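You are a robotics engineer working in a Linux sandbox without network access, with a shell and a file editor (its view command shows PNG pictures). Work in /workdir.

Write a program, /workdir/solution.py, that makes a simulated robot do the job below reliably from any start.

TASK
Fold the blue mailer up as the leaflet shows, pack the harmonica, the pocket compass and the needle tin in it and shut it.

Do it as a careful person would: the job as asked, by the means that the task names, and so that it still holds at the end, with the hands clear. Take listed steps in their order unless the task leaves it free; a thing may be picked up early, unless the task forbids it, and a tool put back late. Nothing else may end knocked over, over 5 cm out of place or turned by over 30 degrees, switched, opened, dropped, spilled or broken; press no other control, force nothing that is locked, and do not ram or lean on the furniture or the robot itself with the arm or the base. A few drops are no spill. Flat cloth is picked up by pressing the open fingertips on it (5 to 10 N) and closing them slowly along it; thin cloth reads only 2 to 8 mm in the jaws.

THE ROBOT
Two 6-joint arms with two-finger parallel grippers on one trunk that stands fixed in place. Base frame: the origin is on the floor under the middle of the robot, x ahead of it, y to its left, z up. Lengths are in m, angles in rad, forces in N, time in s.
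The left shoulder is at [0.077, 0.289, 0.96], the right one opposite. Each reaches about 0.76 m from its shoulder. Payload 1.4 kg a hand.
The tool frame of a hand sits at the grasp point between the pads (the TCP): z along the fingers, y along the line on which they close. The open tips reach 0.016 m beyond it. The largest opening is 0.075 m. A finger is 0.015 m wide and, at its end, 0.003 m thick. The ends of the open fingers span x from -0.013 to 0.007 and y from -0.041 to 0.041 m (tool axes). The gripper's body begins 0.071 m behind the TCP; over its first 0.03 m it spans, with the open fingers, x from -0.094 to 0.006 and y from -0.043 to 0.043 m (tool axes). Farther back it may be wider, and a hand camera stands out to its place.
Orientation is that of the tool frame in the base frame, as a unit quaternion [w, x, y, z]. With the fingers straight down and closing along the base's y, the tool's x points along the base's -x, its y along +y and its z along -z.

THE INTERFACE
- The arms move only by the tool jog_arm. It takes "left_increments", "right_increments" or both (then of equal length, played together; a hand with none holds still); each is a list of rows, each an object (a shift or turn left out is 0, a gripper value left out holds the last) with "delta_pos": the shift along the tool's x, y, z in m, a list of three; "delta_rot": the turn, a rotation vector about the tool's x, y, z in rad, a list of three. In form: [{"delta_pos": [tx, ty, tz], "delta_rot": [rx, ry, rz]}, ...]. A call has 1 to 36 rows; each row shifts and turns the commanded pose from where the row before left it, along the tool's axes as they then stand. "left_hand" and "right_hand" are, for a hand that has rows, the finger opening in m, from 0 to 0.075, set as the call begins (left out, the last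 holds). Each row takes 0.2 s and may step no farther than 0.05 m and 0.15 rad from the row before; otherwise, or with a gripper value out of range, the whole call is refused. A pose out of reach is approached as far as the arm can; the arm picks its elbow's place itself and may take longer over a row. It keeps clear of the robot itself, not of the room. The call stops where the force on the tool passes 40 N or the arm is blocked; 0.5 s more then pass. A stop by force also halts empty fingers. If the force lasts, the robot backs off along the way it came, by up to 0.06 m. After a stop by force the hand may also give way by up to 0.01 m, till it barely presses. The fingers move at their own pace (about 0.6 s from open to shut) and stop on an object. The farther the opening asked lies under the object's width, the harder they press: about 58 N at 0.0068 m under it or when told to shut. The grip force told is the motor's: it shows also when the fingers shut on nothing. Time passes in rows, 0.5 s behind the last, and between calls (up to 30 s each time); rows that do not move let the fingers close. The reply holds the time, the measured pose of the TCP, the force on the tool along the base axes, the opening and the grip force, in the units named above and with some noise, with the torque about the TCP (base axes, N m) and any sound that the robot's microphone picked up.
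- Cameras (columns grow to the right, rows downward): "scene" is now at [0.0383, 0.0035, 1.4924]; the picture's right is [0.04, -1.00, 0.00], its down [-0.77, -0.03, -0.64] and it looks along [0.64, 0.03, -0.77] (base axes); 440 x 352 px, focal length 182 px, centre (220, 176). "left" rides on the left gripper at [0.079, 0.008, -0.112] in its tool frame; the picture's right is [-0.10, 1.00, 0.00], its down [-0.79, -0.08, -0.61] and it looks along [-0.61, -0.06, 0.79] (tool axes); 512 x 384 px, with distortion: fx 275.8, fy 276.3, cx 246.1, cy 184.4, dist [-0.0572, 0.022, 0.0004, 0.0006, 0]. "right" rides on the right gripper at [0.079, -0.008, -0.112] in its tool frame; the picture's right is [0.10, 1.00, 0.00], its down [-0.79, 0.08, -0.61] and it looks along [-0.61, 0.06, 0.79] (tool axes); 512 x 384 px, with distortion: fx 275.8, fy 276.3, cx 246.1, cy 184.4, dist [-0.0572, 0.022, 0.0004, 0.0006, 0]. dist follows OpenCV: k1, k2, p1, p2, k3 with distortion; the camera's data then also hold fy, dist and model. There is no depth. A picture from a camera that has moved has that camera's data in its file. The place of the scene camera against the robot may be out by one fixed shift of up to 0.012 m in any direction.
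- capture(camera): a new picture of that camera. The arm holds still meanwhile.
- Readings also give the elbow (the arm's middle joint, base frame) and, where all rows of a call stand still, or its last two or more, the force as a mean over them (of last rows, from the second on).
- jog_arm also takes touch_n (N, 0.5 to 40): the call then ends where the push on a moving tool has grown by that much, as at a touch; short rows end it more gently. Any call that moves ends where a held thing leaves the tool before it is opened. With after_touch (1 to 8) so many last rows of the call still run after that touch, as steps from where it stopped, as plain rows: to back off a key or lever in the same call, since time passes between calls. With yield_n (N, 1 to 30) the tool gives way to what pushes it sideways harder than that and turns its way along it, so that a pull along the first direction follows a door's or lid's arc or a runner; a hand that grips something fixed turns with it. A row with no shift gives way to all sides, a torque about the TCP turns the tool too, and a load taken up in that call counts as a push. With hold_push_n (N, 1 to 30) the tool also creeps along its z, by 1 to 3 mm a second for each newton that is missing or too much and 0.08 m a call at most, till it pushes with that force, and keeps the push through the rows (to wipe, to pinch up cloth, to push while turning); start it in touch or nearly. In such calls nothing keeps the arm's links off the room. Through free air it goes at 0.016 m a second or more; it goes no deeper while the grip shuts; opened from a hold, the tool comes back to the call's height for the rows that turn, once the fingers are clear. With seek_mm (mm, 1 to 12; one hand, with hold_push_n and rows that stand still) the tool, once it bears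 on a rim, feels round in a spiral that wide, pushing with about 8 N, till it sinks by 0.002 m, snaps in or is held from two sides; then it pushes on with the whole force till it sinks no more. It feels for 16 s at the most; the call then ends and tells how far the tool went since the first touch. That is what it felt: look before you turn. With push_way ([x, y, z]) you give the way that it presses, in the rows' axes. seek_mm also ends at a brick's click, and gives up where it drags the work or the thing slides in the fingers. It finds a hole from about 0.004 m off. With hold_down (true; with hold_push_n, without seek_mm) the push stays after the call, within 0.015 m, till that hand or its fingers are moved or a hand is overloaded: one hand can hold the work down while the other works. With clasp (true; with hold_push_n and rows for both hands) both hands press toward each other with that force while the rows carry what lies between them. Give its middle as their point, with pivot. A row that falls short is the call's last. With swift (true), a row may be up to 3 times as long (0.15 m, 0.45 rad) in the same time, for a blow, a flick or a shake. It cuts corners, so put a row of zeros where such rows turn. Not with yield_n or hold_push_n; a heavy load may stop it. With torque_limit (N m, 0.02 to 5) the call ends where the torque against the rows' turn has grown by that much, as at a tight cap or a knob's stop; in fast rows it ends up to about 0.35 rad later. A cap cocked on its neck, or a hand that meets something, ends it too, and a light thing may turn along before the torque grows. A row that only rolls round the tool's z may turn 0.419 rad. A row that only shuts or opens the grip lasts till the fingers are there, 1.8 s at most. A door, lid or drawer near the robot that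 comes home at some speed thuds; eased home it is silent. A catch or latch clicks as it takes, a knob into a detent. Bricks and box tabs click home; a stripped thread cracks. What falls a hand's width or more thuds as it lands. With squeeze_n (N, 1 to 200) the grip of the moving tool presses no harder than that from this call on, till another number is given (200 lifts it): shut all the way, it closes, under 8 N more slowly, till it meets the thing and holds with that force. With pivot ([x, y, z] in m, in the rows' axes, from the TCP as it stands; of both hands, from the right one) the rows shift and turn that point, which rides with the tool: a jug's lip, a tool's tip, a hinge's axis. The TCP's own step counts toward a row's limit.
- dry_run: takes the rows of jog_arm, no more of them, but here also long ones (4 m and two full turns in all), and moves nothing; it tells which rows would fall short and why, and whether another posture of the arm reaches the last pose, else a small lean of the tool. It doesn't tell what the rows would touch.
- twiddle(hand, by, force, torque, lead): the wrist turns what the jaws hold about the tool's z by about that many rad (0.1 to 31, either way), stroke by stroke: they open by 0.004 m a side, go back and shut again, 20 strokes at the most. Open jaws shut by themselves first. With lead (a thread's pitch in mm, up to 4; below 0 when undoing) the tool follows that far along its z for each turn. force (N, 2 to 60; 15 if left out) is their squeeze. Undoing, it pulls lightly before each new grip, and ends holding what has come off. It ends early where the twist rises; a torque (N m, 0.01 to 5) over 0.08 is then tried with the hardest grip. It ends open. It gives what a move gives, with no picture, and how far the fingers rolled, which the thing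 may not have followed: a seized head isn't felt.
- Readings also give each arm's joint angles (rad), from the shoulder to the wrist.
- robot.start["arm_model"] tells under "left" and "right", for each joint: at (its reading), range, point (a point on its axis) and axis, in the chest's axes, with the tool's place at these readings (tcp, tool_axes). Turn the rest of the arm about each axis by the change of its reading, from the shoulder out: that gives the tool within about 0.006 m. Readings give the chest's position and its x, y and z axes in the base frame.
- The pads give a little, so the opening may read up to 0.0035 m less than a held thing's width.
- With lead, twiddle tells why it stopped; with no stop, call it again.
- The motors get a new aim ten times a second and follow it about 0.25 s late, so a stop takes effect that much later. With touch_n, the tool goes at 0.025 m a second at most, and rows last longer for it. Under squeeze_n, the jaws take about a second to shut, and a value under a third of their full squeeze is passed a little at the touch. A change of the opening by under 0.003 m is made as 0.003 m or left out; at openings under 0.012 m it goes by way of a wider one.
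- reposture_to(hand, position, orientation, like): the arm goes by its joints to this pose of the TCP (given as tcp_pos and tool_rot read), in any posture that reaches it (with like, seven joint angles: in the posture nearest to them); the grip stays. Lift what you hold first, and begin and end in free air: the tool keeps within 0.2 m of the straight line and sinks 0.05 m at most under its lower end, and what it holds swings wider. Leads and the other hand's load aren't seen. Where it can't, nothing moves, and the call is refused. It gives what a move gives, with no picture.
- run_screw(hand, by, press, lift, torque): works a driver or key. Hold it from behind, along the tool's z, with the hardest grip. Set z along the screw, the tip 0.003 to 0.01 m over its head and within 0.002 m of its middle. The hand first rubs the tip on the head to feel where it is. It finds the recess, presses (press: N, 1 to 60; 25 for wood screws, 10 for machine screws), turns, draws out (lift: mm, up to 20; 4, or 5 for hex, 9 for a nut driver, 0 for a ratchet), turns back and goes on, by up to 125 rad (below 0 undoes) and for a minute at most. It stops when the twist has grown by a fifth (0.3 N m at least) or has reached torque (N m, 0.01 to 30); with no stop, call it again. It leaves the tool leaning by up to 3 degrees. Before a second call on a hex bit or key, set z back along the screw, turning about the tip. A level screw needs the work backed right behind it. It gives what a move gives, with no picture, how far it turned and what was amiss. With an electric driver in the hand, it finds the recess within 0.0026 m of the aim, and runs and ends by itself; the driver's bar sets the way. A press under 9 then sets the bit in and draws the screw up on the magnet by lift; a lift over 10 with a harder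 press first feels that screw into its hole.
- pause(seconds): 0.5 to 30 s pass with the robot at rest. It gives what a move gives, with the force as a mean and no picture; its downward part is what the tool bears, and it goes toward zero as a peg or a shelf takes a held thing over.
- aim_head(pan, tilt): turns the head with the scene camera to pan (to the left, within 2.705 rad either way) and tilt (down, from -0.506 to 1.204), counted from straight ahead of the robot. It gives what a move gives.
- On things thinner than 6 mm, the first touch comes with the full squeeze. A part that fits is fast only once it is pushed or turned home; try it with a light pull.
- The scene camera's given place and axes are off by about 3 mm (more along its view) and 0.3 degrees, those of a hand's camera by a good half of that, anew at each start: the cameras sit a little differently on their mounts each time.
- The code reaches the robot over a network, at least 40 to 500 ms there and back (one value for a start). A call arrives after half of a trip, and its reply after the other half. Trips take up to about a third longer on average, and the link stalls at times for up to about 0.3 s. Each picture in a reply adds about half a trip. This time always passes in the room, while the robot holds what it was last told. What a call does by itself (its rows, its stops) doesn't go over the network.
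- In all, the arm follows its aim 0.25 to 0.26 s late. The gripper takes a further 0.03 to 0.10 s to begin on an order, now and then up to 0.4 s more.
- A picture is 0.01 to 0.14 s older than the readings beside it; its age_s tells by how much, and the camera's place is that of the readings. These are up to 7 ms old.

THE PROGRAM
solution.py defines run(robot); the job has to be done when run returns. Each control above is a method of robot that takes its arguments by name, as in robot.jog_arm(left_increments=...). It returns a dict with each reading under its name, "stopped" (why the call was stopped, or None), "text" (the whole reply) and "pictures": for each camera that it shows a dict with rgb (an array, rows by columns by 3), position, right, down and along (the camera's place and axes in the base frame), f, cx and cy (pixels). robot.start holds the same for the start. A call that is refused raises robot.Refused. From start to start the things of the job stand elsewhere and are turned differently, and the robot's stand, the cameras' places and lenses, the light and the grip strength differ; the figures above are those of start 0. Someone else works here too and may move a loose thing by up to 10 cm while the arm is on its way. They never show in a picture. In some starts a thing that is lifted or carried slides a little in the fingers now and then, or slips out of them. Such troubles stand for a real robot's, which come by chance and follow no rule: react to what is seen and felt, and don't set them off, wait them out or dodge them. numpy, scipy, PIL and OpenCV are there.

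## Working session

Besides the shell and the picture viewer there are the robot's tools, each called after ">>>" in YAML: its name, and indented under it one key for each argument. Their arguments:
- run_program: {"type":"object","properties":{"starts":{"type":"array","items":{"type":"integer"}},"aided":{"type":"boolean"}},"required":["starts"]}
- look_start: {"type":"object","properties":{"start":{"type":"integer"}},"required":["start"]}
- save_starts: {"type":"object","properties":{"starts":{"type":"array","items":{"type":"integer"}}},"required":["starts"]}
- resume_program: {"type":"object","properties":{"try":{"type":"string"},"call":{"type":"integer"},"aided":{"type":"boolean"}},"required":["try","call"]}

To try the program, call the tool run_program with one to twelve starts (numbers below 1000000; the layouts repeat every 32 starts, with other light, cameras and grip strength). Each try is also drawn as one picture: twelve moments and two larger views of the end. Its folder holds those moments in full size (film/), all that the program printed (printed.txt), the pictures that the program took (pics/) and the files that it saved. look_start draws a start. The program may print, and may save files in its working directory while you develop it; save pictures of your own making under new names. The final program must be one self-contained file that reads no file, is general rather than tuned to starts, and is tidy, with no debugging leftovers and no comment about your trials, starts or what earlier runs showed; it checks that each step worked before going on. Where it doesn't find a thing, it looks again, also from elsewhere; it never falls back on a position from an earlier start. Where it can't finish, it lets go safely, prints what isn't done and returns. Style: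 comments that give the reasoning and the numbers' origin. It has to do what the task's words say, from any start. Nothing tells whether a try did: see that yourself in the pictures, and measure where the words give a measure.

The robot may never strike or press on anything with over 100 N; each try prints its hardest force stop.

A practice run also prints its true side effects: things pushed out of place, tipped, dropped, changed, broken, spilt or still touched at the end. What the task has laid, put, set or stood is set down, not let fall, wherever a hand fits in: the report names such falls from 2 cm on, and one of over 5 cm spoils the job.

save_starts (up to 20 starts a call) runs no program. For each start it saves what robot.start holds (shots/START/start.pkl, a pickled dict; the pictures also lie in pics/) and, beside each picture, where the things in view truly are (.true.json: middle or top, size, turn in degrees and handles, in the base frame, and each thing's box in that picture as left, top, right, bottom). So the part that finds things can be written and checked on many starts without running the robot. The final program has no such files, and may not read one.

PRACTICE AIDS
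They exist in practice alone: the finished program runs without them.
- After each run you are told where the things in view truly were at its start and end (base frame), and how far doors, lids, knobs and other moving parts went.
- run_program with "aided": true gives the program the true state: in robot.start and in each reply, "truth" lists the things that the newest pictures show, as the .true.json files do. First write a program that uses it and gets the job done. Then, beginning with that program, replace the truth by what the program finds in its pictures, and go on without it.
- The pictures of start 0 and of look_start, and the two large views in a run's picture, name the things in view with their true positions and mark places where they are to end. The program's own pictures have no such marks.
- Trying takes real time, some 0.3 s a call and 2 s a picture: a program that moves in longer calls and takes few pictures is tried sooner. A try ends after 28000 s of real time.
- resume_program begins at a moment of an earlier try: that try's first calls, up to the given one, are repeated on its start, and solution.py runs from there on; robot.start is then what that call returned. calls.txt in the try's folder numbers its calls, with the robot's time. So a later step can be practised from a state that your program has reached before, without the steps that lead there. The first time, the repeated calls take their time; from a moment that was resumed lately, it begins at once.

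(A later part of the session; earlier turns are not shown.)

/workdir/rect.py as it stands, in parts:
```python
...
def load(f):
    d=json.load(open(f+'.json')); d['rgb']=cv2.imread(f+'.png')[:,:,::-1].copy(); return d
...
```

View /workdir/v/a.png

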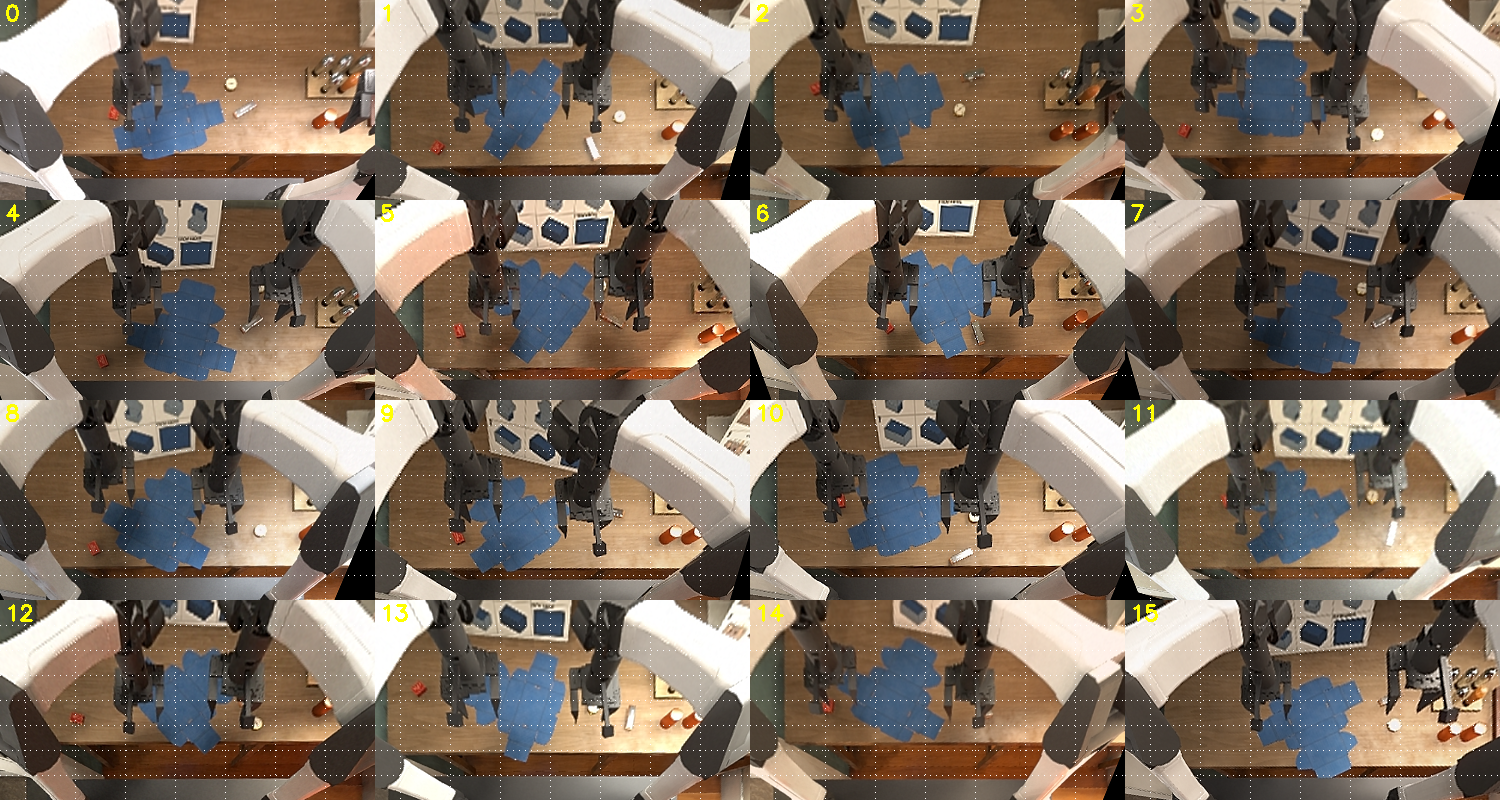

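View /workdir/v/b.png

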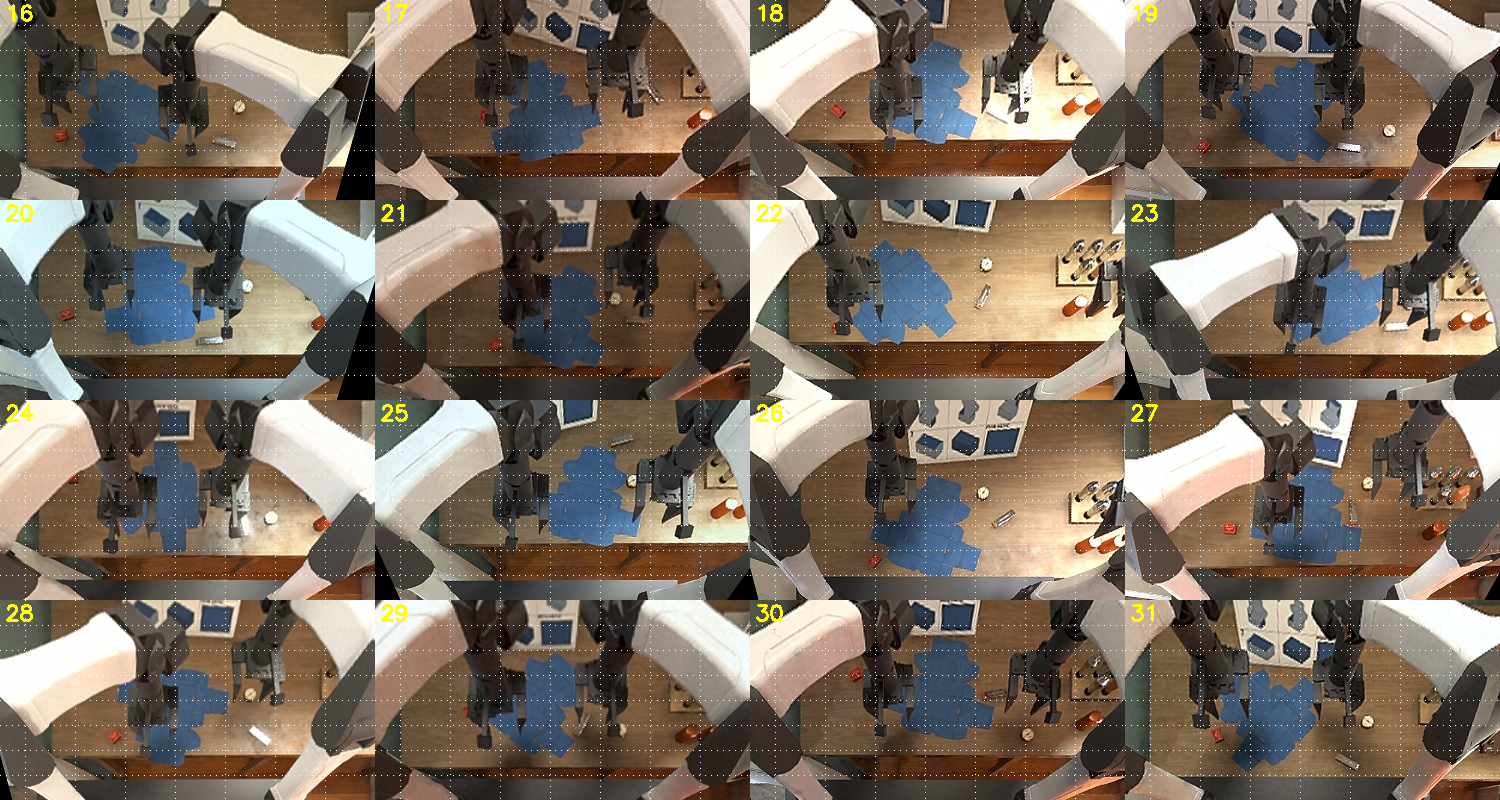

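```bash
cd /workdir && cat shots/0/pics/000_left.json shots/0/pics/000_scene.json; python3 - <<'EOF'
import pickle
log=pickle.load(open('/workdir/runs/013_start0/log.pkl','rb'))
for n,k,r in log:
    if n=='capture': print(r.keys(), {a:b for a,b in r.items() if a not in('truth',)}); break
print(log[3][2]['text'][:1500])
import numpy as np
for s in range(0,32,4):
    st=pickle.load(open(f'/workdir/shots/{s}/start.pkl','rb'))
    from scipy.spatial.transform import Rotation as R
    for h in('left','right'):
        p=st['pictures'][h];q=st[h+'_tool_rot'];Rt=R.from_quat([*q[1:],q[0]]).as_matrix()
        print(s,h,np.round(Rt.T@(np.array(p['position'])-st[h+'_tcp_pos'])*1000,1),np.round(Rt.T@p['along'],3),p['f'],p['fy'],p['cx'],p['cy'],p['dist'])
    p=st['pictures']['scene'];print(p['f'],p['cx'],p['cy'],p.get('dist'),p['position'])
EOF
nproc; free -g
```

```text
{"position": [0.2431, 0.1011, 1.0629], "right": [0.1061, 0.9943, 0.0024], "down": [0.7841, -0.0852, 0.6147], "along": [0.6114, -0.0633, -0.7887], "f": 275.8, "cx": 246.1, "cy": 184.4, "fy": 276.3, "dist": [-0.0572, 0.022, 0.0004, 0.0006, 0], "model": "radial", "age_s": 0.041}{"position": [0.0383, 0.0035, 1.4924], "right": [0.0411, -0.9992, 0.0], "down": [-0.7693, -0.0316, -0.6381], "along": [0.6376, 0.0262, -0.77], "f": 181.8, "cx": 220.0, "cy": 176.0, "age_s": 0.019}dict_keys(['stopped', 'text', 'taken', 'truth', 'pictures']) {'stopped': None, 'text': 'taken', 'taken': '', 'pictures': {'left': {'position': array([0.2388, 0.2261, 0.8818]), 'right': array([-0.1239,  0.9641, -0.2348]), 'down': array([0.7236, 0.2498, 0.6435]), 'along': array([ 0.679 , -0.0902, -0.7286]), 'f': 275.8, 'cx': 246.1, 'cy': 184.4, 'fy': 276.3, 'dist': array([-0.0572,  0.022 ,  0.0004,  0.0006,  0.    ]), 'model': 'radial', 'age_s': 0.03}}}
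t: 6.8
left_tcp_pos: [0.3243, 0.1928, 0.9503]
left_tool_rot: [0.004, 0.002, 1.0, 0.005]
left_ft_force: [0.4, -1.2, 0.4]
left_mean force: [1.36, -0.47, 0.47]
left_wrist_torque: [0.0, 0.04, 0.01]
left_finger_gap: 0.075
left_gripper_force: 0.1
left_joint angles: [0.34, 0.209, 0.0, 1.71, 1.218, 1.583, 0.337]
left_elbow: [0.1299, 0.2748, 1.2178]
right_tcp_pos: [0.4097, -0.0239, 0.7693]
right_tool_rot: [-0.014, -0.157, 0.94, 0.303]
right_ft_force: [0.6, 0.6, 0.2]
right_mean force: [0.32, -0.13, 0.46]
right_wrist_torque: [-0.05, -0.04, 0.0]
right_finger_gap: 0.0
right_gripper_force: 44.2
right_joint angles: [0.443, 0.932, 0.0, 1.452, 0.597, 0.974, 0.164]
right_elbow: [0.2689, -0.1999, 1.1177]
right joints allow a turn about the tool's z of: [1.92, -2.269]
chest position: [0.0001, -0.0001, 0.9601]
chest axes: [[1.0, 0.0, 0.0], [0.0, 1.0, 0.0], [0.0, 0.0, 1.0]]
head pan, tilt: [0.042, 0.88]
0 left [  78.5    8.4 -113. ] [-0.61  -0.059  0.79 ] 275.8 276.3 246.1 184.4 [-0.0572  0.022   0.0004  0.0006  0.    ]
0 right [  79.9   -8.3 -112.2] [-0.611  0.06   0.789] 275.8 276.3 246.1 184.4 [-0.0572  0.022   0.0004  0.0006  0.    ]
181.8 220.0 176.0 None [0.0383 0.0035 1.4924]
4 left [  79.6    7.9 -113.2] [-0.609 -0.062  0.791] 275.8 276.3 246.1 184.4 [-0.0572  0.022   0.0004  0.0006  0.    ]
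4 right [  77.9   -8.2 -112.3] [-0.61   0.059  0.79 ] 275.8 276.3 246.1 184.4 [-0.0572  0.022   0.0004  0.0006  0.    ]
207.8 220.0 176.0 None [ 0.0229 -0.0057  1.4759]
8 left [  78.6    8.4 -113.1] [-0.609 -0.06   0.791] 275.8 276.3 246.1 184.4 [-0.0572  0.022   0.0004  0.0006  0.    ]
8 right [  79.5   -8.5 -112.1] [-0.609  0.059  0.791] 275.8 276.3 246.1 184.4 [-0.0572  0.022   0.0004  0.0006  0.    ]
225.8 220.0 176.0 None [0.0269 0.0036 1.4795]
12 left [  79.     7.2 -113.2] [-0.609 -0.058  0.791] 275.8 276.3 246.1 184.4 [-0.0572  0.022   0.0004  0.0006  0.    ]
12 right [  78.8   -7.  -112. ] [-0.611  0.062  0.789] 275.8 276.3 246.1 184.4 [-0.0572  0.022   0.0004  0.0006  0.    ]
166.2 220.0 176.0 None [ 0.0346 -0.0027  1.4878]
16 left [  78.5    7.5 -113. ] [-0.609 -0.058  0.791] 275.8 276.3 246.1 184.4 [-0.0572  0.022   0.0004  0.0006  0.    ]
16 right [  79.5   -7.2 -112.1] [-0.609  0.06   0.791] 275.8 276.3 246.1 184.4 [-0.0572  0.022   0.0004  0.0006  0.    ]
210.8 220.0 176.0 None [0.0229 0.0127 1.4768]
20 left [  79.4    7.5 -113. ] [-0.609 -0.061  0.791] 275.8 276.3 246.1 184.4 [-0.0572  0.022   0.0004  0.0006  0.    ]
20 right [  78.6   -8.1 -112.5] [-0.61  0.06  0.79] 275.8 276.3 246.1 184.4 [-0.0572  0.022   0.0004  0.0006  0.    ]
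214.4 220.0 176.0 None [0.0235 0.0097 1.4768]
24 left [  79.7    7.3 -113.1] [-0.61  -0.059  0.79 ] 275.8 276.3 246.1 184.4 [-0.0572  0.022   0.0004  0.0006  0.    ]
24 right [  78.4   -7.6 -112. ] [-0.61   0.061  0.79 ] 275.8 276.3 246.1 184.4 [-0.0572  0.022   0.0004  0.0006  0.    ]
178.0 220.0 176.0 None [0.0299 0.0025 1.4825]
28 left [  79.5    7.2 -113.2] [-0.61 -0.06  0.79] 275.8 276.3 246.1 184.4 [-0.0572  0.022   0.0004  0.0006  0.    ]
28 right [  78.3   -7.1 -112.2] [-0.609  0.059  0.791] 275.8 276.3 246.1 184.4 [-0.0572  0.022   0.0004  0.0006  0.    ]
202.7 220.0 176.0 None [ 0.0234 -0.0152  1.4777]
2
               total        used        free      shared  buff/cache   available
Mem:               3           0           3           0           0           3
Swap:              0           0           0
```

```bash
cd /workdir && python3 - <<'EOF'
import cv2,numpy as np
out=[]
for s in (0,4,8,12,16,20,24,28):
    row=[]
    for h in('left','right'):
        im=cv2.imread(f'shots/{s}/pics/000_{h}.png')
        for x0 in (155,295):
            c=cv2.resize(im[130:180,x0:x0+50],None,fx=4,fy=4,interpolation=cv2.INTER_NEAREST)
            c[::40,::2]=255;c[::2,::40]=255
            row.append(c)
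    out.append(np.vstack(row))
cv2.imwrite('v/a.png',np.hstack(out))
EOF
```

```text
(no output)
```

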